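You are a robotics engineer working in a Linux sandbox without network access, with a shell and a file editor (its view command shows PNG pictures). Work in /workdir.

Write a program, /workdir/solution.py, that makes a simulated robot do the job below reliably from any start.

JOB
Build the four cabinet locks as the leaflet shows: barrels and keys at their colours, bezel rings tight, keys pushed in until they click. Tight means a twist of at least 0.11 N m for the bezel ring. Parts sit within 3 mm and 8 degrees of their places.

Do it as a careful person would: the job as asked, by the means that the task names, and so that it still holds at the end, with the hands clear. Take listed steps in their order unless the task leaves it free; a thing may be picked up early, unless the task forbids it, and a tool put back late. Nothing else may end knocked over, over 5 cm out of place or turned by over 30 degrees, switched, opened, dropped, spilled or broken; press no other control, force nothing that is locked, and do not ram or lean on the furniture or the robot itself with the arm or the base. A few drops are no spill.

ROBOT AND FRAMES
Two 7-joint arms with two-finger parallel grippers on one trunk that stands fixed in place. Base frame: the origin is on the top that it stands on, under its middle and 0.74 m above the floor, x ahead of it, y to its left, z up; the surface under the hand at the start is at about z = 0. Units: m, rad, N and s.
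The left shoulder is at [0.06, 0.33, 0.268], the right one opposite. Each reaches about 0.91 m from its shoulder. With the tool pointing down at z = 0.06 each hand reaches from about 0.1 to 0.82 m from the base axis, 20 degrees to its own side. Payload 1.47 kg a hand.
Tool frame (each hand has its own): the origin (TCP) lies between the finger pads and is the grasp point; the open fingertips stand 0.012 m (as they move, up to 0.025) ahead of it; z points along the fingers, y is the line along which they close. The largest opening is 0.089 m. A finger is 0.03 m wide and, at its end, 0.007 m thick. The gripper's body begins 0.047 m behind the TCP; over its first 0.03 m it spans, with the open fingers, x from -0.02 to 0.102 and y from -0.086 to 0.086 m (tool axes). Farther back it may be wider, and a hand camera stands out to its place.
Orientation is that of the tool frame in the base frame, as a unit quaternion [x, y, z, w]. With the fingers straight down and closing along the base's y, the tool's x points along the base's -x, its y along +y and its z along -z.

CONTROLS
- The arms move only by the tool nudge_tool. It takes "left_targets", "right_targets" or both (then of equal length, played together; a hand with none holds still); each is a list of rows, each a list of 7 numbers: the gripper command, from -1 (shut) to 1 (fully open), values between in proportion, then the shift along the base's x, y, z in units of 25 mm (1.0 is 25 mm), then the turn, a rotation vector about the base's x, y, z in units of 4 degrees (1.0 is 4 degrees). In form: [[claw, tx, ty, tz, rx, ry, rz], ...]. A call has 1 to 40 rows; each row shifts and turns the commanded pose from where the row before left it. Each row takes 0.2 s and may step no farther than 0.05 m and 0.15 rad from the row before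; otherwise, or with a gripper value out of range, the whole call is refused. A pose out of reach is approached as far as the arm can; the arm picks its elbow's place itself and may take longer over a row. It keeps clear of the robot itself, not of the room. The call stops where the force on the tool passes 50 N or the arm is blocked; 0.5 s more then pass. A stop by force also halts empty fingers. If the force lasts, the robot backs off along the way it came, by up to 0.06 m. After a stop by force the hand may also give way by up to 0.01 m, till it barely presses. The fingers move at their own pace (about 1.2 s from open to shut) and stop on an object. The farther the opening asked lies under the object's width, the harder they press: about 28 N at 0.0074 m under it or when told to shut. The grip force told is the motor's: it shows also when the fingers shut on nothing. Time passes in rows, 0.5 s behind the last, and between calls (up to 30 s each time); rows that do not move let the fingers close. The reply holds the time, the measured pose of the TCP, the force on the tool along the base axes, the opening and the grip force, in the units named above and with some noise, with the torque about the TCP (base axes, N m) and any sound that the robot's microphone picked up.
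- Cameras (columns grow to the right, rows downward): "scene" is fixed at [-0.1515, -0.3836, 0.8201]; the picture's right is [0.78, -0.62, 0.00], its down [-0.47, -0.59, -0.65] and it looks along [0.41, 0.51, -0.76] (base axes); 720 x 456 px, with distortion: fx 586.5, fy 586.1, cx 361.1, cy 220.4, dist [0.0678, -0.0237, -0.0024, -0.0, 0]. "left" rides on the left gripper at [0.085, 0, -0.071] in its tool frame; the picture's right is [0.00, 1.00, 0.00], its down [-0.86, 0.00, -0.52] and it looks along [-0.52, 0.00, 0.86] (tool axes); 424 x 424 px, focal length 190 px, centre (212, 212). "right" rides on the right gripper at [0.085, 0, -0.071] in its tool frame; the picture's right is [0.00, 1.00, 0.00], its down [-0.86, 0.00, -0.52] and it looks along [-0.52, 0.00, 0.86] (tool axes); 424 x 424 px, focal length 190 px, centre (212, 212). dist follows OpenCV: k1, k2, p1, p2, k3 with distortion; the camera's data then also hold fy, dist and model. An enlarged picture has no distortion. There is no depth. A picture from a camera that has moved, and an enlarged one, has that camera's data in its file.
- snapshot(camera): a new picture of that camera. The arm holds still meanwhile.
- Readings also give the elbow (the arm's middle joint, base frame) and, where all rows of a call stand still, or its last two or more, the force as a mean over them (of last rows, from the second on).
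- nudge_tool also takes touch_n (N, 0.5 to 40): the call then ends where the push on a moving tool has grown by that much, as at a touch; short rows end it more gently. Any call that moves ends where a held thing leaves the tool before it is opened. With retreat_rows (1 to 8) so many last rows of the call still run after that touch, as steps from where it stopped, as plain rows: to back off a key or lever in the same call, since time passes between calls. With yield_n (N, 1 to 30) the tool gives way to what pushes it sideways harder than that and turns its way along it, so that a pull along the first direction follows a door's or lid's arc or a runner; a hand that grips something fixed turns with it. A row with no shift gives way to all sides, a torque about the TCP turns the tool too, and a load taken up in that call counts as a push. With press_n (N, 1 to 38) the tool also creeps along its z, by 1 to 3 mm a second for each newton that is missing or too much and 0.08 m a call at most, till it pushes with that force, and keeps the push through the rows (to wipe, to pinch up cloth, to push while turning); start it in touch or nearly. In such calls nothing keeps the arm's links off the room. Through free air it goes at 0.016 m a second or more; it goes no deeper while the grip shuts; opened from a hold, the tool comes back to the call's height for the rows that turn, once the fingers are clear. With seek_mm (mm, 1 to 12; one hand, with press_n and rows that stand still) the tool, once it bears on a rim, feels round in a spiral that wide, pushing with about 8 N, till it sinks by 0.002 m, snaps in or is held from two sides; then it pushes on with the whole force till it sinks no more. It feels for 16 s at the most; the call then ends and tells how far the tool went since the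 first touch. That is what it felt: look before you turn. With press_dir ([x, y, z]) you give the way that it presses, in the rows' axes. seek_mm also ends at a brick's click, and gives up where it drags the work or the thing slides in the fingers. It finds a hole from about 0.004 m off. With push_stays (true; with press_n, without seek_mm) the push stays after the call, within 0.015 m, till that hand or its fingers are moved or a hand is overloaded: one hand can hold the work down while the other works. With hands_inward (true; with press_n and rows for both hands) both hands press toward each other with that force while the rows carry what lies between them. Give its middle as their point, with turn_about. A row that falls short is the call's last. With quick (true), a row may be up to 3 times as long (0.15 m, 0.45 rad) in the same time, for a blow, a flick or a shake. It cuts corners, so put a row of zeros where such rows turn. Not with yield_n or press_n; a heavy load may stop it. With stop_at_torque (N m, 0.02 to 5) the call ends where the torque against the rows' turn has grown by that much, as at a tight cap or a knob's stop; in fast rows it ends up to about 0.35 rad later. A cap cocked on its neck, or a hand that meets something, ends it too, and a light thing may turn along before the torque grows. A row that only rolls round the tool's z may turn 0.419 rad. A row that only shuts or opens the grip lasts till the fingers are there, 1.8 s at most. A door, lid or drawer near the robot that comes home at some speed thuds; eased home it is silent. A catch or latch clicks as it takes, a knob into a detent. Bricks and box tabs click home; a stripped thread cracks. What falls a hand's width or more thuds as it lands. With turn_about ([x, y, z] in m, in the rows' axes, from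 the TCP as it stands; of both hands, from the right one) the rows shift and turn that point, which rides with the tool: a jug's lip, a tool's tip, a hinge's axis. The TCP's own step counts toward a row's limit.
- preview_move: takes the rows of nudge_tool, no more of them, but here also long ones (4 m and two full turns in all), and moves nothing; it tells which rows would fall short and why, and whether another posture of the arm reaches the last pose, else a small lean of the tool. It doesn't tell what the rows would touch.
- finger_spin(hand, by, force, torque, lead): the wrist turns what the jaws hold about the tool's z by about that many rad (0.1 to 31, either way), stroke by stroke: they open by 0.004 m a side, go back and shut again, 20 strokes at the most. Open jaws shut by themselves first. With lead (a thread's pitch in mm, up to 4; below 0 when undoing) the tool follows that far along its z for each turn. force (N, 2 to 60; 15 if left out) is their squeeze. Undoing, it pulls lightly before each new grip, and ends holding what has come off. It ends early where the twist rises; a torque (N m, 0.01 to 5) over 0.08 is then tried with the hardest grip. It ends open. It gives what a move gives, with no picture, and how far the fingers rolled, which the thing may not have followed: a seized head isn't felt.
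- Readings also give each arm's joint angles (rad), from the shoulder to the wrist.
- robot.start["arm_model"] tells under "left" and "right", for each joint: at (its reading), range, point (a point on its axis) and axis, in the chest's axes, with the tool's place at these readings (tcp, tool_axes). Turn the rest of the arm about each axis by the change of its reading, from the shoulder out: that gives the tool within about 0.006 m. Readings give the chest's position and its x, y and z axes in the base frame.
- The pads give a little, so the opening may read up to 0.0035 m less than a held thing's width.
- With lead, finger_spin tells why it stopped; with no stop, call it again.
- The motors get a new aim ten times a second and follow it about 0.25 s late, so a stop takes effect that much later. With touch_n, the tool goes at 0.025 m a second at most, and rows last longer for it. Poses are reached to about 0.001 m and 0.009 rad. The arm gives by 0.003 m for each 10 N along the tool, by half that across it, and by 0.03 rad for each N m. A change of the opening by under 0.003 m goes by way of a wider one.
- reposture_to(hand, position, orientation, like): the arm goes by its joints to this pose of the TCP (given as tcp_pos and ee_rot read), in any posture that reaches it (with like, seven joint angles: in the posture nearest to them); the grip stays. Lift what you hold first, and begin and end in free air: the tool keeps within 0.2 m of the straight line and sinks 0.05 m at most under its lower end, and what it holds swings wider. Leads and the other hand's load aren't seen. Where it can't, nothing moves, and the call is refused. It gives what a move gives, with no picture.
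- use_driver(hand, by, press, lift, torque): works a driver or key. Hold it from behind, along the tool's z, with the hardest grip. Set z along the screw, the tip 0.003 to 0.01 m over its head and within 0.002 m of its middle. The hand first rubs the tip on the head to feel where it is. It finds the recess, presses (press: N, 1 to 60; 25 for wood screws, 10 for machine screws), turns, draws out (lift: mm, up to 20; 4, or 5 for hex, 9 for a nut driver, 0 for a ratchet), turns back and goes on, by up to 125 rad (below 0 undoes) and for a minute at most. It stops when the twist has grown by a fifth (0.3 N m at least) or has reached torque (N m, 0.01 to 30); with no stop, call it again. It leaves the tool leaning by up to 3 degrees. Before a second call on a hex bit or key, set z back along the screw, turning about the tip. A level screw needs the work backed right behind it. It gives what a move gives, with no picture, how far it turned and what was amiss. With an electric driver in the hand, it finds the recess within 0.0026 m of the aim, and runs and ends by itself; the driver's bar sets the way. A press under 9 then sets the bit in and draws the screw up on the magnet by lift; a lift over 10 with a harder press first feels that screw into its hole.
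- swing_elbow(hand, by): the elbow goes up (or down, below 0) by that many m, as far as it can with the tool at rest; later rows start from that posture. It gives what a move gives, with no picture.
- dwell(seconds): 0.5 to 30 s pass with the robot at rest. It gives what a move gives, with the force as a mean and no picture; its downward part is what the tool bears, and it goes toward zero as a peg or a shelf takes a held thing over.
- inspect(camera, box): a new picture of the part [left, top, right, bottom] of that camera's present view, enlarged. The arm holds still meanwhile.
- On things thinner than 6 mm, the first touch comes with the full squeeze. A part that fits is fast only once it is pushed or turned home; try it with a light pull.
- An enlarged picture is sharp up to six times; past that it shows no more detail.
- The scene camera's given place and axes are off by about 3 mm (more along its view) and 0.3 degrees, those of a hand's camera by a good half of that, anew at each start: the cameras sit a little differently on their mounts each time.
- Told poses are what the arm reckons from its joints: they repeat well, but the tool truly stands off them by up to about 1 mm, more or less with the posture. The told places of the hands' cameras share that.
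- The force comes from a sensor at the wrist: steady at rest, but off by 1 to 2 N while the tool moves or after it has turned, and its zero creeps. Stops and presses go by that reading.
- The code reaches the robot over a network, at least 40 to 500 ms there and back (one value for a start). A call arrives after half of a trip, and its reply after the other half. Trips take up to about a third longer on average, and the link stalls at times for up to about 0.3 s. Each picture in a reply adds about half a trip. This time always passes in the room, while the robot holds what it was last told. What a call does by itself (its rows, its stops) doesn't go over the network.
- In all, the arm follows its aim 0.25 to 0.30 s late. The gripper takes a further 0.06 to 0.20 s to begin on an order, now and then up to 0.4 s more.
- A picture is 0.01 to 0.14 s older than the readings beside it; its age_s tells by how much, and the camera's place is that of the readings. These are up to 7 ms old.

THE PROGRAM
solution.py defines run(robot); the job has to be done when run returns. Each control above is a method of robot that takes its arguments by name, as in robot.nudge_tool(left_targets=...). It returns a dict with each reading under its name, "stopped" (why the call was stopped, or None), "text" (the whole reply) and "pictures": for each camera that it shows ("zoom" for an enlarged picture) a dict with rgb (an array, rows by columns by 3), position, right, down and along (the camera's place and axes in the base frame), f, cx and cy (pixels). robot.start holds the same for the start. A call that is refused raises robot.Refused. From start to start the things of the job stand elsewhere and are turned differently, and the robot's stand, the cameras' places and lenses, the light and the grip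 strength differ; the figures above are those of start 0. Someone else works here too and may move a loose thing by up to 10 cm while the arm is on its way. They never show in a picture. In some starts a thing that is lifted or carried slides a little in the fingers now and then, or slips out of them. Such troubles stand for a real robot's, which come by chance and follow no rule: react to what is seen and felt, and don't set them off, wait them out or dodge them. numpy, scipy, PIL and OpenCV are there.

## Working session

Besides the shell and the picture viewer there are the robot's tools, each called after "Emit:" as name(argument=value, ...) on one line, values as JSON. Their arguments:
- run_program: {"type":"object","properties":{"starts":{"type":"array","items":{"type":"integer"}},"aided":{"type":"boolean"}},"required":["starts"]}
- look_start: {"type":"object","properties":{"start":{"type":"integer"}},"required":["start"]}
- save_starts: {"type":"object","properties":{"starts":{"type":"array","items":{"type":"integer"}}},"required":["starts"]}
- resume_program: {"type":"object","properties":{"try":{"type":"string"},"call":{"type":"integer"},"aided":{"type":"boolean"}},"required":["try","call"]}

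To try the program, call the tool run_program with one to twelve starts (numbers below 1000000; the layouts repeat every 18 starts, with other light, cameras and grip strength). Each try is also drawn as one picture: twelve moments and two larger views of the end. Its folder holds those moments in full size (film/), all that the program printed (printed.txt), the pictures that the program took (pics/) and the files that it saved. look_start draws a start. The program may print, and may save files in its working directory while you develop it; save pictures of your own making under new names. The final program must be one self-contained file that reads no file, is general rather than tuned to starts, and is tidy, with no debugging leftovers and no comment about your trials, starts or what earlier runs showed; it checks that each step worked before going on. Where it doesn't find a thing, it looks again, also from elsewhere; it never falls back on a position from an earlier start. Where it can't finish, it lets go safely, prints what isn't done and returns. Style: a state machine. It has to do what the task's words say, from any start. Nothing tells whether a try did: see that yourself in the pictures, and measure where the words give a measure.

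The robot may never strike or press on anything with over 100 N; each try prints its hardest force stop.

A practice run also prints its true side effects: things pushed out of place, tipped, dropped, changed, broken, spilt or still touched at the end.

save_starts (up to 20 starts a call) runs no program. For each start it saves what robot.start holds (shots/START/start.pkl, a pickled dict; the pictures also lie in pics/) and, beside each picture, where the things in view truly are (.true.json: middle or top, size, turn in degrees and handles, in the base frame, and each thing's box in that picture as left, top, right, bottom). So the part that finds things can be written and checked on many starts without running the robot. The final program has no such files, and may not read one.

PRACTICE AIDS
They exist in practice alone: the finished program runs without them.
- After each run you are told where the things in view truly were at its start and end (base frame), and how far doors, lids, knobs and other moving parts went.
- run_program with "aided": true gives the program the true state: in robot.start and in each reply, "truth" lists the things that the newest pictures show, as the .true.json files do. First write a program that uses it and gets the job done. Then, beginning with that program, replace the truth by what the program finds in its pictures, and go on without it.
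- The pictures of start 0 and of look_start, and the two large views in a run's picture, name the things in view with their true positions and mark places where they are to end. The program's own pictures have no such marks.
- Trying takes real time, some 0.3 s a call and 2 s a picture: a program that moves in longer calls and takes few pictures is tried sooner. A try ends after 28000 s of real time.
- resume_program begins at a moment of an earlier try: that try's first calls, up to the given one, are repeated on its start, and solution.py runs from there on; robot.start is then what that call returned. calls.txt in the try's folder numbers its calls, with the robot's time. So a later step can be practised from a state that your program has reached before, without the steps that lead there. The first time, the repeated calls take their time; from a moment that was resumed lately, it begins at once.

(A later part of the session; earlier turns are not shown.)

```bash
cd /workdir && cat src/85* src/40* dev/trace.py dev/ed.py
```

```text
# ---------------------------------------------------------------------------- grasps

AROUND = range(0, 360, 15)
PLAY = 0.009
TIP_CORNERS = np.array([[-0.015, 0, TIP, 1], [0.015, 0, TIP, 1]])

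# A way to hold a part: the tool's turns about its axis, and in mm the width between the pads,
# the height of the held spot on the axis and how far that should lie behind the fingertips.
Grip = collections.namedtuple("Grip", "spins width height depth cost")
GRIPS = {HOUSINGS: [Grip(AROUND, 21, 16, 14, 0), Grip(AROUND, 28, -1.5, 8, 5)],
         BARRELS: [Grip(AROUND, 14.4, 14.7, 10, 0), Grip(AROUND, 12.8, 0, 8, 5)],
         RINGS: [Grip(AROUND, 28.6, 4.5, 8, 0), Grip(AROUND, 28.6, -4.5, 8, 3)],
         KEYS: [Grip((0, 180), 6.2, 7, 14, 0), Grip((90, 270), 23.2, 0, 8, 6)]}


def pad_spots(grip):
    """Where on the pads the part may be held, as (cost, point in the tool frame), the best first."""
    spots = [(0.2 * abs(depth - grip.depth) + 0.1 * abs(side) + 0.3 * max(0, 5 - min(depth, 15 - abs(side))) ** 2,
              np.array([side * MM, 0, TIP - depth * MM]))
             for side in (0, -6, 6, -10, 10, -13, 13) for depth in (1.2, 3, 5, 6.5, 8, 10, 14)]
    return sorted(spots, key=lambda spot: spot[0])


def pitch_of(held):
    """How far the tool leans, camera down, when the part that it holds like that is upright."""
    return np.degrees(np.arctan2(-held[..., 0, 2], -held[..., 2, 2]))


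def grasps(room, part, pitches):
    """For each way of turning the tool, its best pose on the part; also the widths and costs."""
    tools, widths, costs = [], [], []
    points = np.concatenate(part.pieces())
    for grip in GRIPS[part.kind]:
        width = grip.width * MM
        fingers, body = finger_points(width, width + PLAY), body_points(width + PLAY)
        turns = np.array([part.pose @ shift(grip.height * MM * Z) @ tool_turn(spin, pitch)
                          for spin in grip.spins for pitch in pitches])
        turns = turns[tilt(turns) > 118]
        best, cost = turns.copy(), np.full(len(turns), np.inf)
        for spot_cost, spot in pad_spots(grip):
            index = np.flatnonzero(cost > spot_cost)
            poses = turns[index] @ shift(-spot)
            x, y, z = np.moveaxis((points - at(poses)[:, None]) @ poses[:, :3, :3], 2, 0)
            clear = ~((abs(y) > width / 2 + 0.5 * MM) & (abs(x) < 0.017) & (z < TIP + 2 * MM)).any(1)
            index, poses = index[clear], poses[clear]
            past_foot = ((inv(part.pose) @ poses)[:, 2] @ TIP_CORNERS.T).min(1) < part.kind.foot
            total = spot_cost + room.crowding(poses, fingers, body) + 5 * past_foot
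            better = total < cost[index]
            best[index[better]], cost[index[better]] = poses[better], total[better]
        tools.append(best)
        widths.append(np.full(len(best), width))
        pitch = pitch_of(inv(best) @ part.pose)
        costs.append(cost + grip.cost + (180 - tilt(best)) / 20 + 5 * abs(best[:, 2, 1])
                     + abs(pitch) / 18 + 3 * (pitch > 35) + 3 * (abs(pitch) > 65))
    return np.concatenate(tools), np.concatenate(widths), np.concatenate(costs)


def approach(tools, clearance=0.03):
    """The way to each tool pose: a pose from which the camera sees the spot, one straight above, itself."""
    hover, near = tools.copy(), tools.copy()
    near[..., 2, 3] += clearance
    hover[..., :3, 3] += (clearance + 0.04) * (Z - tools[..., :3, 2] * [1, 1, 0])
    return np.stack([hover, near, tools], -3)


def shortfall(room, tools, span):
    """How far above these poses the tool has to stop, so that its fingers can open."""
    return np.maximum(0, 1.5 * MM - room.headroom(tools, finger_points(span, span + PLAY), 1))


def release_costs(room, tools, span, slack):
    """A cost for letting go at each of these tool poses, or at most slack above it."""
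    short, tools = shortfall(room, tools, span), tools.copy()
    tools[:, 2, 3] += short
    return (room.crowding(tools, finger_points(span, span + PLAY), body_points(span + PLAY))
            + np.where(short > slack, np.inf, short / 0.01))


def free_spots(room, near):
    """Some spots on the bare bench, in easy reach, with room for the fingers all round."""
    spots = raised(np.array(list(itertools.product(np.arange(0.17, 0.46, 0.02), np.arange(-0.4, 0.41, 0.02)))), 0)
    heights = room.heights[MARGINS.index(10)]
    free = (height_at(heights, spots[:, None] + raised(circle(0.014), 0)) == 0).all(1)
    free &= (height_at(heights, spots[:, None] + raised(circle(0.026), 0)) < 0.012).all(1)
    free &= (spots @ room.leaflet[:, :3].T - room.leaflet[:, 3]).max(1) > 0.05
    for hand in room.hands:
        free &= norm((spots - hand.arm.shoulder)[:, :2], axis=1) > 0.27
    chosen = []
    for spot in sorted(spots[free], key=lambda spot: norm(spot - HUB) + 0.5 * norm(spot - near)):
        if all(norm(spot - other) > 0.05 for other in chosen):
            chosen.append(spot)
    return chosen[:10]


def measure_load(hand):
    """Looks at how the part sits in the fingers; gives whether its turn about its axis is known."""
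    part, guess, axes = hand.load, hand.pose @ hand.held, hand.pose[:3, :3]
    if not hand.holds():
        raise Mishap(f"the {part} is no longer in the fingers")
    view, shape = hand.photo(carry(guess, Z * (part.kind.foot + part.kind.top) / 2), 0.07), part.kind.shape
    pose = fit([view], shape, guess, doubt((0.8, 0.5, 0.3), (0.5, 1, 1), axes))
    loose, pads = doubt((2, 0.5, 6), (0.7, 8, 1), axes), carry(hand.pose, (TIP - 0.006) * Z)
    slid = [fit([view.coarse(pads, 0.35 * MM)], shape, guess, loose, (2.5, 1.8, 1.2),
                shift(-drop * MM * Z) @ turned_about(guess, pads, axes[:, 1], swing))
            for drop in (0, 3, 6, 9) for swing in (0, -10, 10)]
    slid = fit([view], shape, guess, loose, (1, 0.7, 0.5), max(slid, key=lambda pose: support(view, shape, pose)))
    if support(view, shape, slid) > support(view, shape, pose) + 0.08:
        pose = slid
    share = float(part.kind is KEYS)
    slant = angle(pose[:3, 2], view.eye - at(pose))
    if part.kind is HOUSINGS and 25 < slant < 70 or part.kind is BARRELS and slant < 70:
        share, spun = fit_spin(view, HOUSING_FOOT if part.kind is HOUSINGS else SLOT, pose, 0.5)
        pose = pose @ turn(Z, heading((inv(pose) @ spun)[:3, 0]))
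    hand.held = inv(hand.pose) @ pose
    return share > 0.3


def sight(hand, part, reach):
    """Where the hand's camera, from its present pose, sees a part whose height is known; also the view."""
    view, shape = hand.photo(at(part.pose), 0.08), part.kind.shape
    firmness = doubt((4, 4, 0.1), (0.3, 0.3, 3))
    rough = slide(view.coarse(at(part.pose)), shape, part.pose, reach, part.colour, part.kind.paint)[1]
    poses = [fit([view], shape, start, firmness) for start in (part.pose, rough)]
    seen = [Part(*part.sort, pose, Finder([view], None).rate(*part.sort, pose)) for pose in poses]
    return max(seen, key=lambda part: part.score), view


# ---------------------------------------------------------------------------- the arms

TIP = 0.025
FULL_OPENING = 0.089
DOWN = np.diag([-1.0, 1.0, -1.0, 1.0])


class Mishap(Exception):
    """A step did not go as it should."""


def tool_turn(yaw, pitch=0.0):
    """The tool pointing down, turned by yaw, then leant so that pitch lowers its camera."""
    return turn(Z, yaw) @ turn(Y, -pitch) @ DOWN


def block(low, high, spacing):
    """Points on the surface of a box that is given in mm."""
    ticks = [np.linspace(a, b, int(np.ceil((b - a) / s)) + 1)
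             for a, b, s in zip(low, high, np.broadcast_to(spacing, 3))]
    points = np.array(list(itertools.product(*ticks)))
    return points[((points == low) | (points == high)).any(1)] * MM


def box_planes(pose, low, high):
    normals = np.r_[pose[:3, :3].T, -pose[:3, :3].T]
    return np.c_[normals, np.r_[high, -np.array(low)] + normals @ at(pose)]


def finger_points(shut, opened):
    """Points around the room that the fingers sweep between two openings, in the tool frame."""
    inner, outer = shut / MM / 2, opened / MM / 2
    side = np.r_[block((-15, inner, -14), (15, outer + 6.5, 25), (3.75, 4, 6.5)),
                 block((-8, outer + 7, -20), (8, outer + 13, 17), (5.5, 6, 7.5))]
    return np.r_[side, side * [1, -1, 1]]


def body_points(opened):
    """Points on the gripper's linkage, body and camera, in the tool frame."""
    half = opened / MM / 2
    side = np.r_[block((-14, half, -34), (14, half + 22, -20), 14),
                 block((-18, half + 20, -47), (18, half + 38, -34), 18),
                 block((-20, half + 30, -77), (20, min(half + 52, 88), -47), 15)]
    return np.r_[side, side * [1, -1, 1], block((-22, -50, -77), (22, 50, -47), 15),
                 block((-38, -52, -160), (38, 52, -77), 19), block((30, -24, -102), (105, 24, -55), 15)]


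class Arm:
    """One arm's kinematics and its shape as balls.  All methods work on stacks of postures."""

    def __init__(self, start, name):
        model = start["arm_model"][name]
        chest = shift(start["chest position"])
        self.zero, self.limits = np.array(model["at"]), np.array(model["range"])
        self.points, self.axes = carry(chest, np.array(model["point"])), unit(np.array(model["axis"]))
        self.tool = chest @ shift(model["tcp"])
        self.tool[:3, :3] = np.array(model["tool_axes"]).T
        self.shoulder = self.points[1]
        self.side = 1 if name == "left" else -1
        out, down = self.side * self.axes, self.tool[:3, 2]
        elbow, wrist, upper = self.points[3], self.points[4], unit(self.points[2] - self.shoulder)
        fore = self.axes[4] * np.sign(self.axes[4] @ (wrist - elbow))
        balls = [(0, self.shoulder * [1, 1, s], 0.05) for s in (0.1, 0.28, 0.46, 0.64, 0.82, 1)]
        balls += [(1, self.shoulder - 0.06 * out[1] + s * upper, 0.05) for s in (0, 0.07)]
        balls += [(2, self.shoulder + s * upper, 0.05) for s in (0.13, 0.19, 0.25)]
        self.trunk = len(balls)
        balls += [(3, elbow, 0.052), (3, elbow + 0.06 * out[3], 0.05),
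                  (3, wrist - 0.3 * fore + 0.045 * out[3], 0.045)]
        balls += [(4, wrist - s * fore, 0.045) for s in (0.26, 0.2, 0.14)]
        balls += [(4, wrist - s * fore + 0.05 * out[5], 0.04) for s in (0.08, 0)]
        balls += [(5, wrist, 0.045)] + [(5, at(self.tool) - s * down, 0.043) for s in (0.27, 0.22, 0.18)]
        self.links, self.centres, self.radii = (np.array(column) for column in zip(*balls))

    def chain(self, postures):
        """How each link stands against the posture in which the model was given."""
        total, frames = np.eye(4), []
        for point, axis, change in zip(self.points, self.axes, (postures - self.zero).T):
            cross = np.cross(np.eye(3), axis)
            joint = np.tile(np.eye(4), (len(postures), 1, 1))
            joint[:, :3, :3] += (np.multiply.outer(np.sin(change), cross)
                                 + np.multiply.outer(1 - np.cos(change), cross @ cross))
            joint[:, :3, 3] = point - joint[:, :3, :3] @ point
            total = total @ joint
            frames.append(total)
        return np.stack(frames, 1)

    def shape(self, postures):
        """The tool's poses and the centres of the arm's balls."""
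        frames = self.chain(postures)
        links = frames[:, self.links]
        return frames[:, 6] @ self.tool, np.einsum("nbij,bj->nbi", links[..., :3, :3], self.centres) + at(links)

    def postures_for(self, poses, swing=0.0, flipped=False):
        """Like solve, from scratch, with the elbow swung so far and the wrist bent either way."""
        postures = np.tile([0, 0, swing, 2.3, 0, 0.8, 0], (len(poses), 1))
        bearing = np.radians(heading((at(poses) - 0.2 * poses[:, :3, 2] - self.shoulder).T))
        postures[:, 0] = bearing * self.axes[0, 2] - swing
        left = self.shape(postures)[0][:, :3, :3].transpose(0, 2, 1) @ poses[:, :3, :3]
        roll = np.arctan2(left[:, 1, 0] - left[:, 0, 1], left[:, 0, 0] + left[:, 1, 1])
        postures[:, 6] = roll * np.sign(self.axes[6] @ self.tool[:3, 2])
        postures = self.solve(poses, postures)[0]
        if flipped:
            postures[:, 4:] = postures[:, 4:] * [1, -1, 1] + [np.pi, 0, np.pi]
        postures[:, 4:] = (postures[:, 4:] + np.pi) % (2 * np.pi) - np.pi
        return self.solve(poses, postures)

    def solve(self, poses, seeds):
        """Postures near the seeds that reach the poses, and which of them do."""
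        postures, free = np.array(seeds, float), [0, 1, 3, 4, 5, 6]
        for _ in range(12):
            frames = self.chain(postures)
            tools = frames[:, 6] @ self.tool
            spin = Rotation.from_matrix(poses[:, :3, :3] @ tools[:, :3, :3].transpose(0, 2, 1))
            error = np.c_[at(poses) - at(tools), 0.3 * spin.as_rotvec()]
            if norm(error, axis=1).max() < 1e-4:
                break
            axes = np.einsum("njab,jb->nja", frames[..., :3, :3], self.axes)
            points = np.einsum("njab,jb->nja", frames[..., :3, :3], self.points) + at(frames)
            rates = np.concatenate([np.cross(axes, at(tools)[:, None] - points), 0.3 * axes], 2)[:, free]
            step = np.linalg.solve(rates @ rates.transpose(0, 2, 1) + 2e-5 * np.eye(6),
                                   rates @ error[..., None])[..., 0]
            postures[:, free] += step / np.maximum(1, abs(step).max(1, keepdims=True) / 0.4)
        return postures, (norm(error, axis=1) < 5e-4) & (self.leeway(postures).min(1) > 0.04)

    def leeway(self, postures):
        """How far each joint is from its nearer stop; the wrist roll keeps a reserve."""
        room = np.minimum(postures - self.limits[:, 0], self.limits[:, 1] - postures)
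        return room - [0, 0, 0, 0, 0, 0, 0.2]

    def strain(self, postures):
        """A cost for postures near a stop, with the wrist rolled far or the arm or wrist stretched."""
        near_stop = np.maximum(0, 1 - self.leeway(postures) / [0.3, 0.3, 0.3, 0.2, 0.3, 0.3, 0.9]).sum(1)
        stretched = np.maximum(0, 1.2 - postures[:, 3]) + 4 * np.maximum(0, 0.4 - abs(postures[:, 5]))
        return near_stop + stretched + 0.3 * abs(postures[:, 4]) + abs(postures[:, 2])


class Hand:
    """One hand of the robot: its latest readings, the pose it was sent to, and its moves."""

    def __init__(self, robot, name):
        self.robot, self.name, self.arm = robot, name, Arm(robot.start, name)
        self.take(robot.start)
        self.aim, self.opening = self.pose, FULL_OPENING
        self.lens = robot.start["pictures"][name]
        self.mount, self.skew, self.grey = inv(self.pose) @ camera_pose(self.lens), np.eye(4), BENCH_GREY
        self.load, self.held, self.span = None, np.eye(4), 0.0
        aside = [0.27, 0.01, 0.1] if name == "left" else [0.25, -0.2, 0.08]
        self.rest_pose = shift(self.arm.shoulder + aside) @ tool_turn(150 * self.arm.side)
        self.rest = self.arm.postures_for(self.rest_pose[None])[0][0]

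    def take(self, reply):
        self.pose = shift(reply[self.name + "_tcp_pos"])
        self.pose[:3, :3] = Rotation.from_quat(reply[self.name + "_ee_rot"]).as_matrix()
        self.posture = np.array(reply[self.name + "_joint angles"])
        self.force = np.array(reply[self.name + "_contact_force"])
        self.width = reply[self.name + "_grip_width"]
        self.stopped, self.text = reply.get("stopped"), reply.get("text", "")
        return self.stopped

    def glide(self, target, stride=0.025, swing=6.0, rest=0, **options):
        """Moves straight to the target; gives the reason if the robot stopped short."""
        step = step_between(self.aim, target)
        count = int(np.ceil(max(norm(step[:3]) / stride, np.degrees(norm(step[3:])) / swing, 1)))
        count = min(count, 40 - rest)
        claw = 2 * self.opening / FULL_OPENING - 1
        row = np.r_[claw, step[:3] / count / 0.025, np.degrees(step[3:]) / count / 4].tolist()
        rows = [row] * count + [[claw] + [0.0] * 6] * rest
        self.take(self.robot.nudge_tool(**{self.name + "_targets": rows}, **options))
        way = unit(step[:3])
        if self.stopped and "touch_n" in options:
            target = shift(way * (way @ (at(self.pose) - at(target)))) @ target
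        elif self.stopped or "press_n" in options or "yield_n" in options:
            target = self.pose
        self.aim = target
        return self.stopped

    def move(self, *targets):
        """Moves through free air from one target to the next."""
        for target in targets:
            if self.glide(target):
                raise Mishap(f"the {self.name} hand was stopped: {self.stopped}")

    def feel(self, target, force, stride=2 * MM):
        """Moves down to the target until it meets that force; gives how far above it it stopped."""
        self.glide(target, stride, touch_n=force)
        return self.pose[2, 3] - target[2, 3]

    def screw(self, turns, pitch, **options):
        """Spins what is between the fingers along its thread; gives whether the twist rose as asked."""
        self.take(self.robot.finger_spin(hand=self.name, by=2 * np.pi * turns,
                                         lead=float(np.sign(turns)) * pitch / MM, **options))
        self.aim, self.opening = self.pose, self.width
        return "rose to the torque" in self.text

    def holds(self):
        return abs(self.width - self.span) < 3 * MM

    def set_opening(self, opening):
        if opening != self.opening:
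            self.opening = opening
            self.glide(self.aim)

    def reposture(self, pose, posture):
        self.take(self.robot.reposture_to(
            hand=self.name, position=at(pose).tolist(), like=posture.tolist(),
            orientation=Rotation.from_matrix(pose[:3, :3]).as_quat().tolist()))
        self.aim = self.pose if self.stopped else pose
        return self.stopped

    def photo(self, point, field):
        """An enlarged view of a square of that size around the point."""
        local = carry(inv(self.pose @ self.mount @ self.skew), point)
        size = self.lens["rgb"].shape[0]
        half = int(np.clip(self.lens["f"] * field / 2 / local[2], size / 12, size / 2))
        middle = np.array([self.lens["cx"], self.lens["cy"]]) + self.lens["f"] * local[:2] / local[2]
        u, v = np.clip(middle, half, size - half).astype(int).tolist()
        reply = self.robot.inspect(camera=self.name, box=[u - half, v - half, u + half, v + half])
        picture = reply["pictures"]["zoom"]
        pads = [box_planes(self.pose @ turn(Z, side), [-0.016, self.width / 2, -0.05],
                           [0.016, self.width / 2 + 0.014, TIP + MM]) for side in (0, 180)]
        return View(picture["rgb"], camera_pose(picture) @ self.skew, picture["f"],
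                    (picture["cx"], picture["cy"]), pads if local[2] < 0.35 else (), self.grey, self)


def camera_pose(picture):
    pose = np.eye(4)
    pose[:3] = np.array([picture[key] for key in ("right", "down", "along", "position")]).T
    return pose




# ---- development tracing (not part of the final program)
import pickle as _pk, time as _tm, traceback as _tb, resource as _rs
def run(robot):
    t0=_tm.time(); out=open('trace.txt','w'); meta=[]; tag=['']; clock=[0.0]
    def L(*a): print(f'{_tm.time()-t0:5.0f} {clock[0]:5.0f}',*a,file=out,flush=True)
    globals()['L']=L
    mm=lambda v:(np.asarray(v)*1000).round(1).tolist()
    P=lambda p:f'{mm(at(p))} tilt {tilt(p):.1f} yaw {heading(p[:3,0]):.1f}'
    last={}; ncall=[0]
    class Proxy:
        Refused=robot.Refused; start=robot.start
        def __getattr__(s,n):
            def f(**k):
                ncall[0]+=1
                try: r=getattr(robot,n)(**k)
                except robot.Refused as e: L('  REFUSED',n,str(e)[:200]); raise
                last['r']=r; clock[0]=r.get('time_s',clock[0]); t=r.get('text','')
                if r.get('stopped') or 'heard' in t: L('  !',ncall[0],n,r.get('stopped'),t[t.find('heard'):][:60].split('\n')[0] if 'heard' in t else '')
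                if n=='finger_spin': L('  spin',' | '.join(x for x in t.split('\n') if not x.startswith(('left_','right_','chest','time'))),r[k['hand']+'_joint angles'][6],r[k['hand']+'_tcp_pos'])
                return r
            return f
    def wrap(owner,name,after):
        f=owner[name] if isinstance(owner,dict) else getattr(owner,name)
        def g(*a,**k):
            r=f(*a,**k); after(r,*a,**k); return r
        owner.__setitem__(name,g) if isinstance(owner,dict) else setattr(owner,name,g)
    def ph(v,h,point,field):
        meta.append(dict(n=ncall[0],tag=tag[0],hand=h.name,cam=v.camera,f=v.focal,c=v.centre,screens=v.screens,grey=h.grey,pose=h.pose,aim=h.aim,point=point,held=h.held,load=h.load and str(h.load),truth=last['r'].get('truth'),jpg=cv2.imencode('.png',v.rgb)[1] if tag[0]!='survey' or field<.1 else cv2.imencode('.jpg',v.rgb,[1,98])[1]))
        _pk.dump(meta.pop(),pics); pics.flush()
    pics=open('views.pkl','wb'); G=globals()
    wrap(Hand,'photo',ph)
    wrap(Hand,'feel',lambda r,h,t,f,*a:L(f'  feel #{ncall[0]} left {r*1000:.1f} off',mm(at(h.pose)-at(t))[:2],'F',h.force.round(1).tolist(),'w',mm(h.width)))
    wrap(Hand,'move',lambda r,h,*t:norm(at(h.pose)-at(h.aim))>.0012 and L('  landed off',mm(at(h.pose)-at(h.aim))))
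    wrap(Hand,'set_opening',lambda r,h,o:o==0 and L('  shut',mm(h.width),'F',h.force.round(1).tolist()))
    wrap(Hand,'reposture',lambda r,h,p,q:abs(h.posture-q).max()>.4 and L('  posture off',q.round(2),h.posture.round(2)))
    wrap(Scout,'note',lambda r,s,p:L(f'  note #{ncall[0]}',p,P(p.pose),f'{p.score:.2f}'))
    wrap(Scout,'examine',lambda r,s,p:L(f'  examined #{ncall[0]}',mm(p)))
    wrap(Scout,'calibrate',lambda r,s,e:L('  fixture',P(s.fixture),s.colours))
    wrap(G,'sight',lambda r,h,p,reach:L(f'  sight #{ncall[0]}',p,mm(at(r[0].pose)-at(p.pose)),f'{r[0].score:.2f}'))
    wrap(G,'fit_spin',lambda r,v,s,p,pl:L(f'  fit_spin {r[0]:.2f} yaw {half_turn(heading(r[1][:3,0])):.1f}'))
    wrap(Job,'reach_grasp',lambda r,j,p:L('  grasp',j.hand.name,P(r[0]),'held',P(inv(r[0])@p.pose),'q',j.hand.posture.round(2).tolist()))
    wrap(Job,'after',lambda r,j,t:L('MISHAP',t))
    wrap(Finder,'refine',lambda r,f,k,c,p:tag[0]=='check' and L(f'  check #{ncall[0]}',r,P(inv(p)@r.pose),f'{r.score:.2f}'))
    ml=G['measure_load']
    def ml2(h):
        b=h.held; r=ml(h); L(f'  load #{ncall[0]}',mm(at(h.held)-at(b)),f'swing {angle(b[:3,2],h.held[:3,2]):.1f}',r); return r
    G['measure_load']=ml2
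    for st in State:
        n=st.name.lower()
        if n=='done': continue
        def mk(n,f):
            def g(j):
                tag[0]=n
                if n!='choose': L(n.upper(),f'#{ncall[0]}',j.lock and j.lock.colour,j.part)
                return f(j)
            return g
        setattr(Job,n,mk(n,getattr(Job,n)))
    job=Job(Proxy())
    if 'EXPERIMENT' in G: G['EXPERIMENT'](job,L)
    try:
        job.run()
        tag[0]='end'; job.scout.close_look(at(job.scout.fixture),(),[job.hands[0]],180,0.3,0.3)
    except Exception:
        L(_tb.format_exc()); print('CRASH')
    L('END mishaps',job.mishaps,'cpu',round(_tm.process_time()),'MB',_rs.getrusage(0).ru_maxrss//1024,[l.done for l in job.locks])
import glob
def edit(p,*pairs):
    p=glob.glob('/workdir/src/'+p+'*')[0] if p[0].isdigit() else '/workdir/'+p; s=open(p).read()
    for pr in pairs:
        if len(pr)==2:
            assert pr[0] in s,(p,pr[0]); s=s.replace(*pr)
        else:
            a=s.index(pr[0]); b=s.index(pr[1],a); s=s[:a]+pr[2]+s[b:]
    open(p,'w').write(s)
```

```bash
cd /workdir && cat src/10* src/20* src/30*
```

```text
"""Builds four cabinet locks: housings, then barrels, bezel rings and keys.

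Parts are found and measured by fitting their outlines to the pictures of the hand cameras.
Every move is checked against a model of the arms and a height map of the bench.
The job itself is the state machine in class Job.  Lengths are in m, angles in degrees,
and a pose is a 4 x 4 matrix.
"""
import collections
import enum
import functools
import itertools

import cv2
import numpy as np
from scipy.spatial.distance import cdist
from scipy.spatial.transform import Rotation

MM = 0.001
X, Y, Z = np.eye(3)
HANDS = ("left", "right")
inv, norm = np.linalg.inv, np.linalg.norm


# ---------------------------------------------------------------------------- geometry

def unit(v):
    return v / (norm(v, axis=-1, keepdims=True) + 1e-12)


def shift(vector):
    pose = np.eye(4)
    pose[:3, 3] = vector
    return pose


def turn(axis, degrees):
    pose = np.eye(4)
    pose[:3, :3] = cv2.Rodrigues(np.radians(degrees) * np.asarray(axis, float))[0]
    return pose


def at(pose):
    return pose[..., :3, 3]


def moved_to(pose, point):
    return shift(point - at(pose)) @ pose


def turned_about(pose, point, axis, degrees):
    return shift(point) @ turn(axis, degrees) @ shift(-point) @ pose


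def carry(pose, points):
    return points @ pose[:3, :3].T + at(pose)


def nudged(pose, step):
    """The pose after a shift step[:3] and a turn step[3:] (rad) about its own origin."""
    return moved_to(turn(step[3:], np.degrees(1)) @ pose, at(pose) + step[:3])


def step_between(first, second):
    spin = Rotation.from_matrix(second[:3, :3] @ first[:3, :3].T).as_rotvec()
    return np.r_[at(second) - at(first), spin]


def angle(a, b):
    return np.degrees(np.arccos(np.clip(np.sum(unit(a) * unit(b), axis=-1), -1, 1)))


def heading(vector):
    return np.degrees(np.arctan2(vector[1], vector[0]))


def half_turn(degrees):
    """The angle brought into -90..90, for things that look the same after half a turn."""
    return (degrees + 90) % 180 - 90


def tilt(pose):
    return angle(pose[..., :3, 2], Z)


def pointed(pose, direction):
    """The pose turned the shortest way until its z points along the direction."""
    axis = unit(np.cross(pose[:3, 2], direction) + 1e-9 * pose[:3, 1])
    return turned_about(pose, at(pose), axis, angle(pose[:3, 2], direction))


def crossing(eyes, spots):
    """The point nearest to the lines from each eye through its spot."""
    flatteners = [1.001 * np.eye(3) - np.outer(way, way) for way in unit(np.subtract(spots, eyes))]
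    return np.linalg.solve(sum(flatteners), sum(f @ spot for f, spot in zip(flatteners, spots)))


def resampled(loop, spacing):
    """Evenly spaced points on a closed polyline, and its direction at each."""
    sides = np.roll(loop, -1, axis=0) - loop
    ends = np.cumsum(norm(sides, axis=1))
    count = max(4, int(ends[-1] / spacing))
    along = (np.arange(count) + 0.5) * ends[-1] / count
    side = np.searchsorted(ends, along)
    direction = unit(sides[side])
    return loop[side] + sides[side] - direction * (ends[side] - along)[:, None], direction


def circle(radius):
    angles = np.radians(np.arange(0, 360, 7.5))
    return radius * np.c_[np.cos(angles), np.sin(angles)]


def oblong(width, depth, corner=0.0, middle=(0, 0)):
    angles = np.radians(np.arange(7.5, 360, 15) if corner else np.arange(45, 360, 90))
    out = np.c_[np.cos(angles), np.sin(angles)]
    return np.sign(out) * [width / 2 - corner, depth / 2 - corner] + corner * out + middle


def raised(outline, height):
    return np.c_[outline, np.full(len(outline), height)]


# ---------------------------------------------------------------------------- shapes

class Shape:
    """The edges by which a thing is known.  It is given in mm, z up from its foot.

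    An edge sample is a row: point, direction, weight, and 1 where its left side is dark.
    """

    def __init__(self, origin=0.0, spacing=1.2):
        self.origin, self.spacing = origin, spacing * MM
        self.solids, self.lumps = [], []
        self.edges, self.faces, self.owner = np.zeros((0, 8)), np.zeros((0, 2, 3)), np.zeros(0)

    def _loop(self, outline, height, weight, facing, rim, dark=0):
        if not weight:
            return
        points, along = resampled(raised(outline, height - self.origin) * MM, self.spacing)
        ones = np.ones(len(points))
        face = np.outer(ones, facing * Z)
        self.edges = np.r_[self.edges, np.c_[points, along, weight * ones, dark * ones]]
        self.faces = np.r_[self.faces, np.stack([face, np.cross(along, Z) if rim else face], 1)]
        self.owner = np.r_[self.owner, (len(self.solids) - 1) * ones]

    def prism(self, outline, low, high, weights):
        """A convex outline swept along z; weights are for its lower rim, sides and upper rim."""
        low_z, high_z = (low - self.origin) * MM, (high - self.origin) * MM
        outward = unit(circle(1)[::2])
        planes = np.r_[np.c_[raised(outward, 0), (outline @ outward.T).max(0) * MM],
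                       [[0, 0, 1, high_z], [0, 0, -1, -low_z]]]
        self.solids.append((outline * MM, low_z, high_z, weights[1], planes))
        self._loop(outline, low, weights[0], -1, True)
        self._loop(outline, high, weights[2], 1, True)
        return self

    def mark(self, outline, height, weight, dark=0, facing=1):
        """A line on an end face of the last prism."""
        self._loop(outline, height, weight, facing, False, dark)
        return self

    def lump(self, points, weight):
        """A rounded convex piece, of which only the contour shows."""
        self.lumps.append(((points - self.origin * Z) * MM, weight))
        return self

    def pieces(self):
        """The corner points of each convex piece."""
        return ([np.r_[raised(outline, low), raised(outline, high)] for outline, low, high, *_ in self.solids]
                + [cloud for cloud, _ in self.lumps])

    def outline(self, pose, eye):
        """The edge samples seen from the eye, in the base frame."""
        eye = (eye - at(pose)) @ pose[:3, :3]
        sight = unit(eye - self.edges[:, :3])
        shown = (np.einsum("nfk,nk->nf", self.faces, sight) > 0.1).any(1)
        rows, owners = [self.edges[shown]], [self.owner[shown]]
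        for index, (outline, low, high, weight, _) in enumerate(self.solids):
            sides = np.roll(outline, -1, axis=0) - outline
            to_eye = eye[:2] - outline
            front = sides[:, 1] * to_eye[:, 0] > sides[:, 0] * to_eye[:, 1]
            heights = np.arange(low + self.spacing / 2, high, self.spacing)
            for x, y in outline[(front != np.roll(front, 1)) & (weight > 0)]:
                rows.append(np.array([[x, y, z, 0, 0, 1, weight, 0] for z in heights]))
                owners.append(np.full(len(heights), index))
        across = unit(np.cross(eye, [0.36, 0.48, 0.8]))
        screen = np.c_[across, np.cross(unit(eye), across)]
        for cloud, weight in self.lumps:
            flat = cloud @ screen / ((eye - cloud) @ unit(eye))[:, None]
            hull = cv2.convexHull(flat.astype(np.float32), returnPoints=False)[:, 0]
            points, along = resampled(cloud[hull], self.spacing)
            rows.append(np.c_[points, along, np.tile([weight, 0], (len(points), 1))])
            owners.append(np.full(len(points), -1))
        rows, owners = np.concatenate(rows), np.concatenate(owners)
        free = np.ones(len(rows), bool)
        for index, solid in enumerate(self.solids):
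            free &= (owners == index) | ~behind(rows[:, :3], eye, solid[4])
        rows = rows[free]
        return np.c_[carry(pose, rows[:, :3]), rows[:, 3:6] @ pose[:3, :3].T, rows[:, 6:]]


def behind(points, eye, planes):
    """Which points a convex solid (rows of outward normal and offset) hides from the eye."""
    slack = planes[:, 3] - 0.05 * MM - points @ planes[:, :3].T
    rate = (eye - points) @ planes[:, :3].T + 1e-12
    crossing = slack / rate
    return np.where(rate < 0, crossing, 0).max(1) < np.where(rate > 0, crossing, 1).min(1)


def slab(outline, thickness, edge=0.0):
    """Points of a flat piece that stands in the y-z plane and has rounded edges."""
    outward = unit(np.roll(outline, -1, axis=0) - np.roll(outline, 1, axis=0))[:, ::-1] * [1, -1]
    layers = [np.c_[np.full(len(outline), np.sign(a) * (thickness / 2 - edge) + edge * np.sin(a)),
                    outline - outward * edge * (1 - np.cos(a))]
              for a in np.radians([-80, -45, -10, 10, 45, 80])]
    return np.concatenate(layers)


def with_neck(shape, foot=0):
    return (shape.prism(circle(14), foot + 14.4, foot + 17.3, (0.7, 0.7, 1))
            .prism(circle(10.55), foot + 17.3, foot + 35.3, (0.3, 0.7, 1)))


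def with_bore(shape):
    return shape.mark(circle(7.85), 35.3, 0.7).mark(circle(6.9), 34.4, 2, dark=1)


def with_cap(shape):
    return shape.prism(circle(7.2), 30.3, 33, (1, 1, 0.6)).prism(circle(6.9), 33, 34.1, (0, 0, 0.6))


FOOT = np.clip(circle(11), [-9.5, -11], [9.5, 11])
HOUSING = with_bore(with_neck(Shape(17.5).prism(circle(10.6), 0.7, 14.4, (0.25, 0.25, 0))))
SEATED_HOUSING = with_bore(with_neck(Shape(17.5)))
HOUSING_FOOT = (Shape(17.5, 0.7).prism(FOOT, 0.7, 14.4, (1, 1, 0))
                .prism(circle(14), 14.4, 17.3, (0, 0, 0)))
BARREL = with_cap(Shape(17, 0.8).prism(circle(5.5), 2.8, 4, (0.7, 0, 0)).prism(circle(6.4), 5.4, 30.3, (0.7, 0.6, 0)))
SEATED_BARREL = with_cap(with_neck(Shape(17), -5))
SLOT = Shape(17, 0.5).mark(oblong(7.8, 2.4), 34.1, 1, dark=1)
RING = (Shape(6.5).prism(circle(14.4), 0, 13, (0.25, 0.25, 1)).mark(circle(5.8), 12.8, 1.5)
        .mark(circle(11), 0, 1, facing=-1))
BOW_POINTS = slab(oblong(23.2, 23, 7, (0, 40)), 6.2, 1.6)[:, [1, 0, 2]]
BLADE_POINTS = slab(oblong(7, 29, 0, (0, 14.5)), 2)[:, [1, 0, 2]]
BOW = Shape(40).lump(BOW_POINTS, 1)
KEY = Shape(40).lump(BOW_POINTS, 1).lump(BLADE_POINTS, 0.7)
CUP = Shape(7).prism(circle(11), 0, 14, (1, 1, 0.7)).mark(circle(7.7), 14, 0.5)
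HOLDER = Shape(40).prism(oblong(17, 13), 0, 23, (0, 0, 0))
NEST_ROW = (84, 28, -28, -84)
PATCH = np.array([-30, 0, 10.4]) * MM


def with_nest(shape, y, faint=0):
    return (shape.prism(oblong(29.9, 33.4, 0, (0, y)), 10, 22, (faint, 0, 1))
            .mark(oblong(21.9, 25.35, 0, (0, y)), 22, 0.5).mark(oblong(19, 22.5, 0, (0, y)), 21, faint))


def fixture_shape(faint):
    """The plate with its label, colour marks and nests; faint is the weight of its lesser edges."""
    shape = Shape(0, 1.5).prism(oblong(92, 246), 0, 10, (faint, 0, faint))
    shape.mark(oblong(9.4, 70.5, 0, (35, 0)), 10.4, 1)
    for y in NEST_ROW:
        shape.mark(oblong(16.1, 26.1, 3, (-30, y)), 10.4, 1)
    for y in NEST_ROW:
        with_nest(shape, y, faint)
    return shape


NEST = with_nest(Shape(22), 0)
FIXTURE, WHOLE_FIXTURE = fixture_shape(0), fixture_shape(1)


# ---------------------------------------------------------------------------- pictures

PAD = 80
THIRDS = np.full(3, 1 / 3, np.float32)
BENCH_GREY = np.float32([-0.1, 0, 0.07])


class View:
    """A picture, its camera's pose (x right, y down, z along) and its brightness slopes."""

    def __init__(self, rgb, camera, focal, centre, screens=(), grey=BENCH_GREY, owner=None):
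        self.rgb, self.camera, self.focal, self.centre = rgb, camera, focal, np.array(centre)
        self.screens, self.grey, self.owner = screens, grey, owner
        self.size = np.array(rgb.shape[1::-1])

    eye = property(lambda self: at(self.camera))
    logs = property(lambda self: self.developed()[0])
    slopes = property(lambda self: self.developed()[1])
    faint = property(lambda self: self.developed()[2])

    @functools.lru_cache(maxsize=6)
    def developed(self):
        """The logarithms of the colours, their slopes, and the slope of a faint edge."""
        logs = cv2.GaussianBlur(np.log(self.rgb.astype(np.float32) + 15), (0, 0), 0.8)
        du, dv = (cv2.Scharr(logs, cv2.CV_32F, *order, scale=1 / 32) for order in ((1, 0), (0, 1)))
        return logs, (du, dv), 0.004 + 2 * float(np.median(np.hypot(du[::3, ::3], dv[::3, ::3])))

    def project(self, points):
        local = (points - self.eye) @ self.camera[:3, :3]
        return self.centre - 0.5 + self.focal * local[..., :2] / np.maximum(local[..., 2:], 1e-3)

    def on_level(self, pixels, height):
        """Where the rays through the pixels meet a level plane."""
        flat = (np.atleast_2d(pixels) + 0.5 - self.centre) / self.focal
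        rays = raised(flat, 1) @ self.camera[:3, :3].T
        return self.eye + rays * (height - self.eye[2]) / rays[:, 2:]

    def grain(self, point):
        """The size of a pixel at that point."""
        return (point - self.eye) @ self.camera[:3, 2] / self.focal

    def shows(self, points, border=2):
        pixels = self.project(points)
        shown = ((pixels > border) & (pixels < self.size - 1 - border)).all(-1)
        for planes in self.screens:
            shown &= ~behind(points.reshape(-1, 3), self.eye, planes).reshape(shown.shape)
        return shown

    def coarse(self, point, grain=0.55 * MM):
        """The same view, reduced until a pixel at the point is about that large."""
        side = 16 * max(4, round(self.size[0] * self.grain(point) / grain / 16))
        return self.reduced(side) if side < 0.8 * self.size[0] else self

    @functools.lru_cache(maxsize=4)
    def reduced(self, side):
        scale = side / self.size[0]
        rgb = cv2.resize(self.rgb.astype(np.float32), (side, side), interpolation=cv2.INTER_AREA)
        return View(rgb, self.camera, self.focal * scale, self.centre * scale, self.screens, self.grey)

    def tones(self, points):
        """The logarithms of red, green and blue at the points."""
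        return sample(self.logs, self.project(points))

    def tint(self, colour):
        """1 where the picture has that colour, else 0."""
        return self.masks()[colour].astype(np.float32)

    def tint_around(self, colour, pixel, radius):
        return cv2.getRectSubPix(self.tint(colour), (2 * radius + 1,) * 2, np.clip(pixel, 0, self.size - 1).tolist())

    @functools.lru_cache(maxsize=6)
    def masks(self):
        logs = self.logs - self.grey
        red, blue = (logs[..., k] - logs[..., 1] for k in (0, 2))
        yellowish = -blue - 1.5 * red > 0.1
        return {"red": (red > 0.38) & (red + blue > 0.3),
                "yellow": yellowish & (red > 0) & (blue < -0.38),
                "green": (red < -0.1) & (blue < -0.07) & (red + blue < -0.3),
                "blue": (blue - red > 0.28) & (blue > 0.12),
                "wood": ~yellowish & (red > 0.17) & (blue < -0.18) & (red - blue > 0.45) & (red + blue < 0.22)}

    def edges(self, shape, pose):
        """The shape's visible samples: points, pixels, normals, weights, dark sides."""
        rows = shape.outline(pose, self.eye)
        rows = rows[self.shows(rows[:, :3])]
        pixels = self.project(rows[:, :3])
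        along = self.project(rows[:, :3] + 0.1 * MM * rows[:, 3:6]) - pixels
        length = norm(along, axis=1) * self.grain(at(pose)) / (0.1 * MM)
        weights = rows[:, 6] * np.minimum(length, 1) * shape.spacing / MM
        return rows[:, :3], pixels, unit(along)[:, ::-1] * [-1, 1], weights, rows[:, 7] > 0

    def strength(self, pixels, normals, dark, offsets):
        """How strong an edge runs across each normal, at each offset along it."""
        spots = pixels[:, None] + normals[:, None] * offsets[:, None]
        du, dv = (sample(slope, spots) for slope in self.slopes)
        nu, nv = normals[:, :1, None], normals[:, 1:, None]
        across = du * nu + dv * nv
        return edge_strength(across, dv * nu - du * nv) * (~dark[:, None] | (across @ THIRDS > 0))

    @functools.lru_cache(maxsize=2)
    def fields(self):
        """Per pixel, 0..255 for an edge in each of 16 directions: any edge, and dark to light."""
        du, dv = self.slopes
        slope = np.sqrt((du * du + dv * dv) @ THIRDS)
        scale = 255 / (0.5 * cv2.dilate(slope, np.ones((5, 5), np.uint8)) + 0.5 * slope + self.faint)
        plain, rising, falling = [], [], []
        for c, s in circle(1)[:24:3].tolist():
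            across = du * c + dv * s
            plain.append(np.pad((scale * edge_strength(across, dv * c - du * s)).astype(np.uint8), PAD))
            rising.append(plain[-1] * np.pad(across @ THIRDS > 0, PAD))
            falling.append(plain[-1] - rising[-1])
        return plain * 2, rising + falling


def sample(image, pixels):
    grid = pixels.reshape(-1, pixels.shape[-2], 2).astype(np.float32)
    values = cv2.remap(image, grid, None, cv2.INTER_LINEAR, borderMode=cv2.BORDER_REPLICATE)
    return values.reshape(pixels.shape[:-1] + image.shape[2:])


def edge_strength(across, along):
    return np.maximum(np.sqrt(across ** 2 @ THIRDS) - 0.8 * np.sqrt(along ** 2 @ THIRDS), 0)


def match(view, shape, pose, reach):
    """Pairs the shape's samples with the picture's edges within reach.

    Gives the points, the directions across their edges, the gaps in those directions,
    the samples' weights and how clear (0..1) the edge found for each is.
    """
    points, pixels, normals, weights, dark = view.edges(shape, pose)
    if len(points) == 0:
        return points, points, weights, weights, weights
    grain = view.grain(at(pose))
    span = max(reach / grain, 1.5)
    offsets = np.linspace(-span, span, 2 * int(np.ceil(span / 0.7)) + 1)
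    strength = view.strength(pixels, normals, dark, offsets)
    before, here, after = strength[:, :-2], strength[:, 1:-1], strength[:, 2:]
    clarity = np.where((here >= before) & (here > after), here ** 2 / (here ** 2 + view.faint ** 2), 0)
    best = (clarity * here ** 0.25 * np.exp(-1.5 * (offsets[1:-1] / span) ** 2)).argmax(1)
    before, here, after, clarity = (a[np.arange(len(best)), best] for a in (before, here, after, clarity))
    fraction = np.clip((after - before) / (2 * (2 * here - before - after) + 1e-9), -0.5, 0.5)
    gaps = offsets[best + 1] + fraction * (offsets[1] - offsets[0])
    flat = (pixels + 0.5 - view.centre) / view.focal
    across = np.c_[normals, -(normals * flat).sum(1)] @ view.camera[:3, :3].T
    return points, across, gaps * view.grain(points), weights, clarity


def support(view, shape, pose, explained=()):
    """The share (0..1) of the shape's outline that the picture bears out.

    Where it runs along explained edges (rows of pixel and normal), it gets a low share.
    """
    grain = view.grain(at(pose))
    slack = max(0.3 * MM, 0.8 * grain)
    points, across, gaps, weights, clarity = match(view, shape, pose, 2.5 * slack)
    shares = clarity * np.exp(-0.5 * (gaps / slack) ** 2)
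    if len(explained) and len(points):
        near = cdist(view.project(points), explained[:, :2]) < 1.2 * MM / grain + 1.5
        parallel = abs(across @ view.camera[:3, :2] @ explained[:, 2:].T) > 0.93
        shares = np.where((near & parallel).any(1), 0.3 * shares, shares)
    return float(weights @ shares / (weights.sum() + 3))


def pull(view, shape, pose, reach):
    """Normal equations for the step that lays the shape on the picture's edges."""
    points, across, gaps, weights, clarity = match(view, shape, pose, reach)
    noise = max(0.3 * reach, 0.6 * view.grain(at(pose)))
    weights = weights * clarity / (1 + (gaps / noise) ** 2) / (2.5 * noise) ** 2
    rows = np.c_[across, np.cross(points - at(pose), across)]
    return rows.T @ (rows * weights[:, None]), rows.T @ (weights * gaps)


def doubt(millimetres, degrees, axes=np.eye(3)):
    """How firmly a fit keeps to its first guess, from its spread along and about three axes."""
    spread = np.r_[np.array(millimetres) * MM, np.radians(degrees)]
    both = np.kron(np.eye(2), axes)
    return both @ np.diag(spread ** -2.0) @ both.T


def fit(views, shape, guess, firmness, reaches=(2, 1.4, 1, 0.7, 0.5, 0.5), start=None):
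    """The pose near the guess at which the shape's outline lies on the pictures' edges."""
    pose = guess if start is None else start
    for reach in reaches:
        pulls = [pull(view, shape, pose, reach * MM) for view in views]
        matrix = firmness + sum(p[0] for p in pulls)
        vector = firmness @ step_between(pose, guess) + sum(p[1] for p in pulls)
        pose = nudged(pose, np.linalg.solve(matrix, vector))
    return pose


def fit_spin(view, shape, pose, play):
    """Turns the shape about its own z to where it suits the view best; gives (share, pose)."""
    firmness = doubt((play, play, 0.2), (0.3, 0.3, 8), pose[:3, :3])
    poses = [fit([view], shape, pose @ turn(Z, spin), firmness, (2 * play, play, 0.5)) for spin in range(-90, 90, 10)]
    best = max(poses, key=lambda pose: support(view, shape, pose))
    best = fit([view], shape, best, firmness, (0.5, 0.5, 0.4))
    return support(view, shape, best), best


def silhouette(pixels, size):
    return cv2.fillConvexPoly(np.zeros(size, np.uint8), cv2.convexHull(np.round(pixels).astype(np.int32)), 1)


def slide(view, shape, pose, reach, colour=None, paint=None):
    """Slides the outline over the picture; gives the best (score, pose) within reach.

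    With a colour, the piece spanned by the points of paint has to have it.
    """
    _, pixels, normals, weights, dark = view.edges(shape, pose)
    span = min(int(reach / view.grain(at(pose))) + 1, PAD)
    fields = view.fields()
    sector = np.round(np.arctan2(normals[:, 1], normals[:, 0]) * 8 / np.pi).astype(int) % 16
    corners = np.round(pixels).astype(int) + PAD - span
    total = np.zeros((2 * span + 1, 2 * span + 1), np.float32)
    for (u, v), k, weight, d in zip(corners.tolist(), sector.tolist(), weights.tolist(), dark.tolist()):
        total += weight * fields[d][k][v:v + 2 * span + 1, u:u + 2 * span + 1]
    if colour:
        spots = view.project(carry(pose, paint))
        middle, radius = spots.mean(0), int(np.ptp(spots, axis=0).max() / 1.6) + 1
        stencil = silhouette(spots - middle + radius, (2 * radius + 1,) * 2).astype(np.float32)
        filled = cv2.matchTemplate(view.tint_around(colour, middle, span + radius), stencil, cv2.TM_CCORR)
        total *= np.minimum(1, 1.25 * filled / stencil.sum())
    v, u = np.unravel_index(total.argmax(), total.shape)
    pixel = view.project(at(pose)) + [u - span, v - span]
    return total[v, u] / 255 / (weights.sum() + 3), moved_to(pose, view.on_level(pixel, pose[2, 3])[0])
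```

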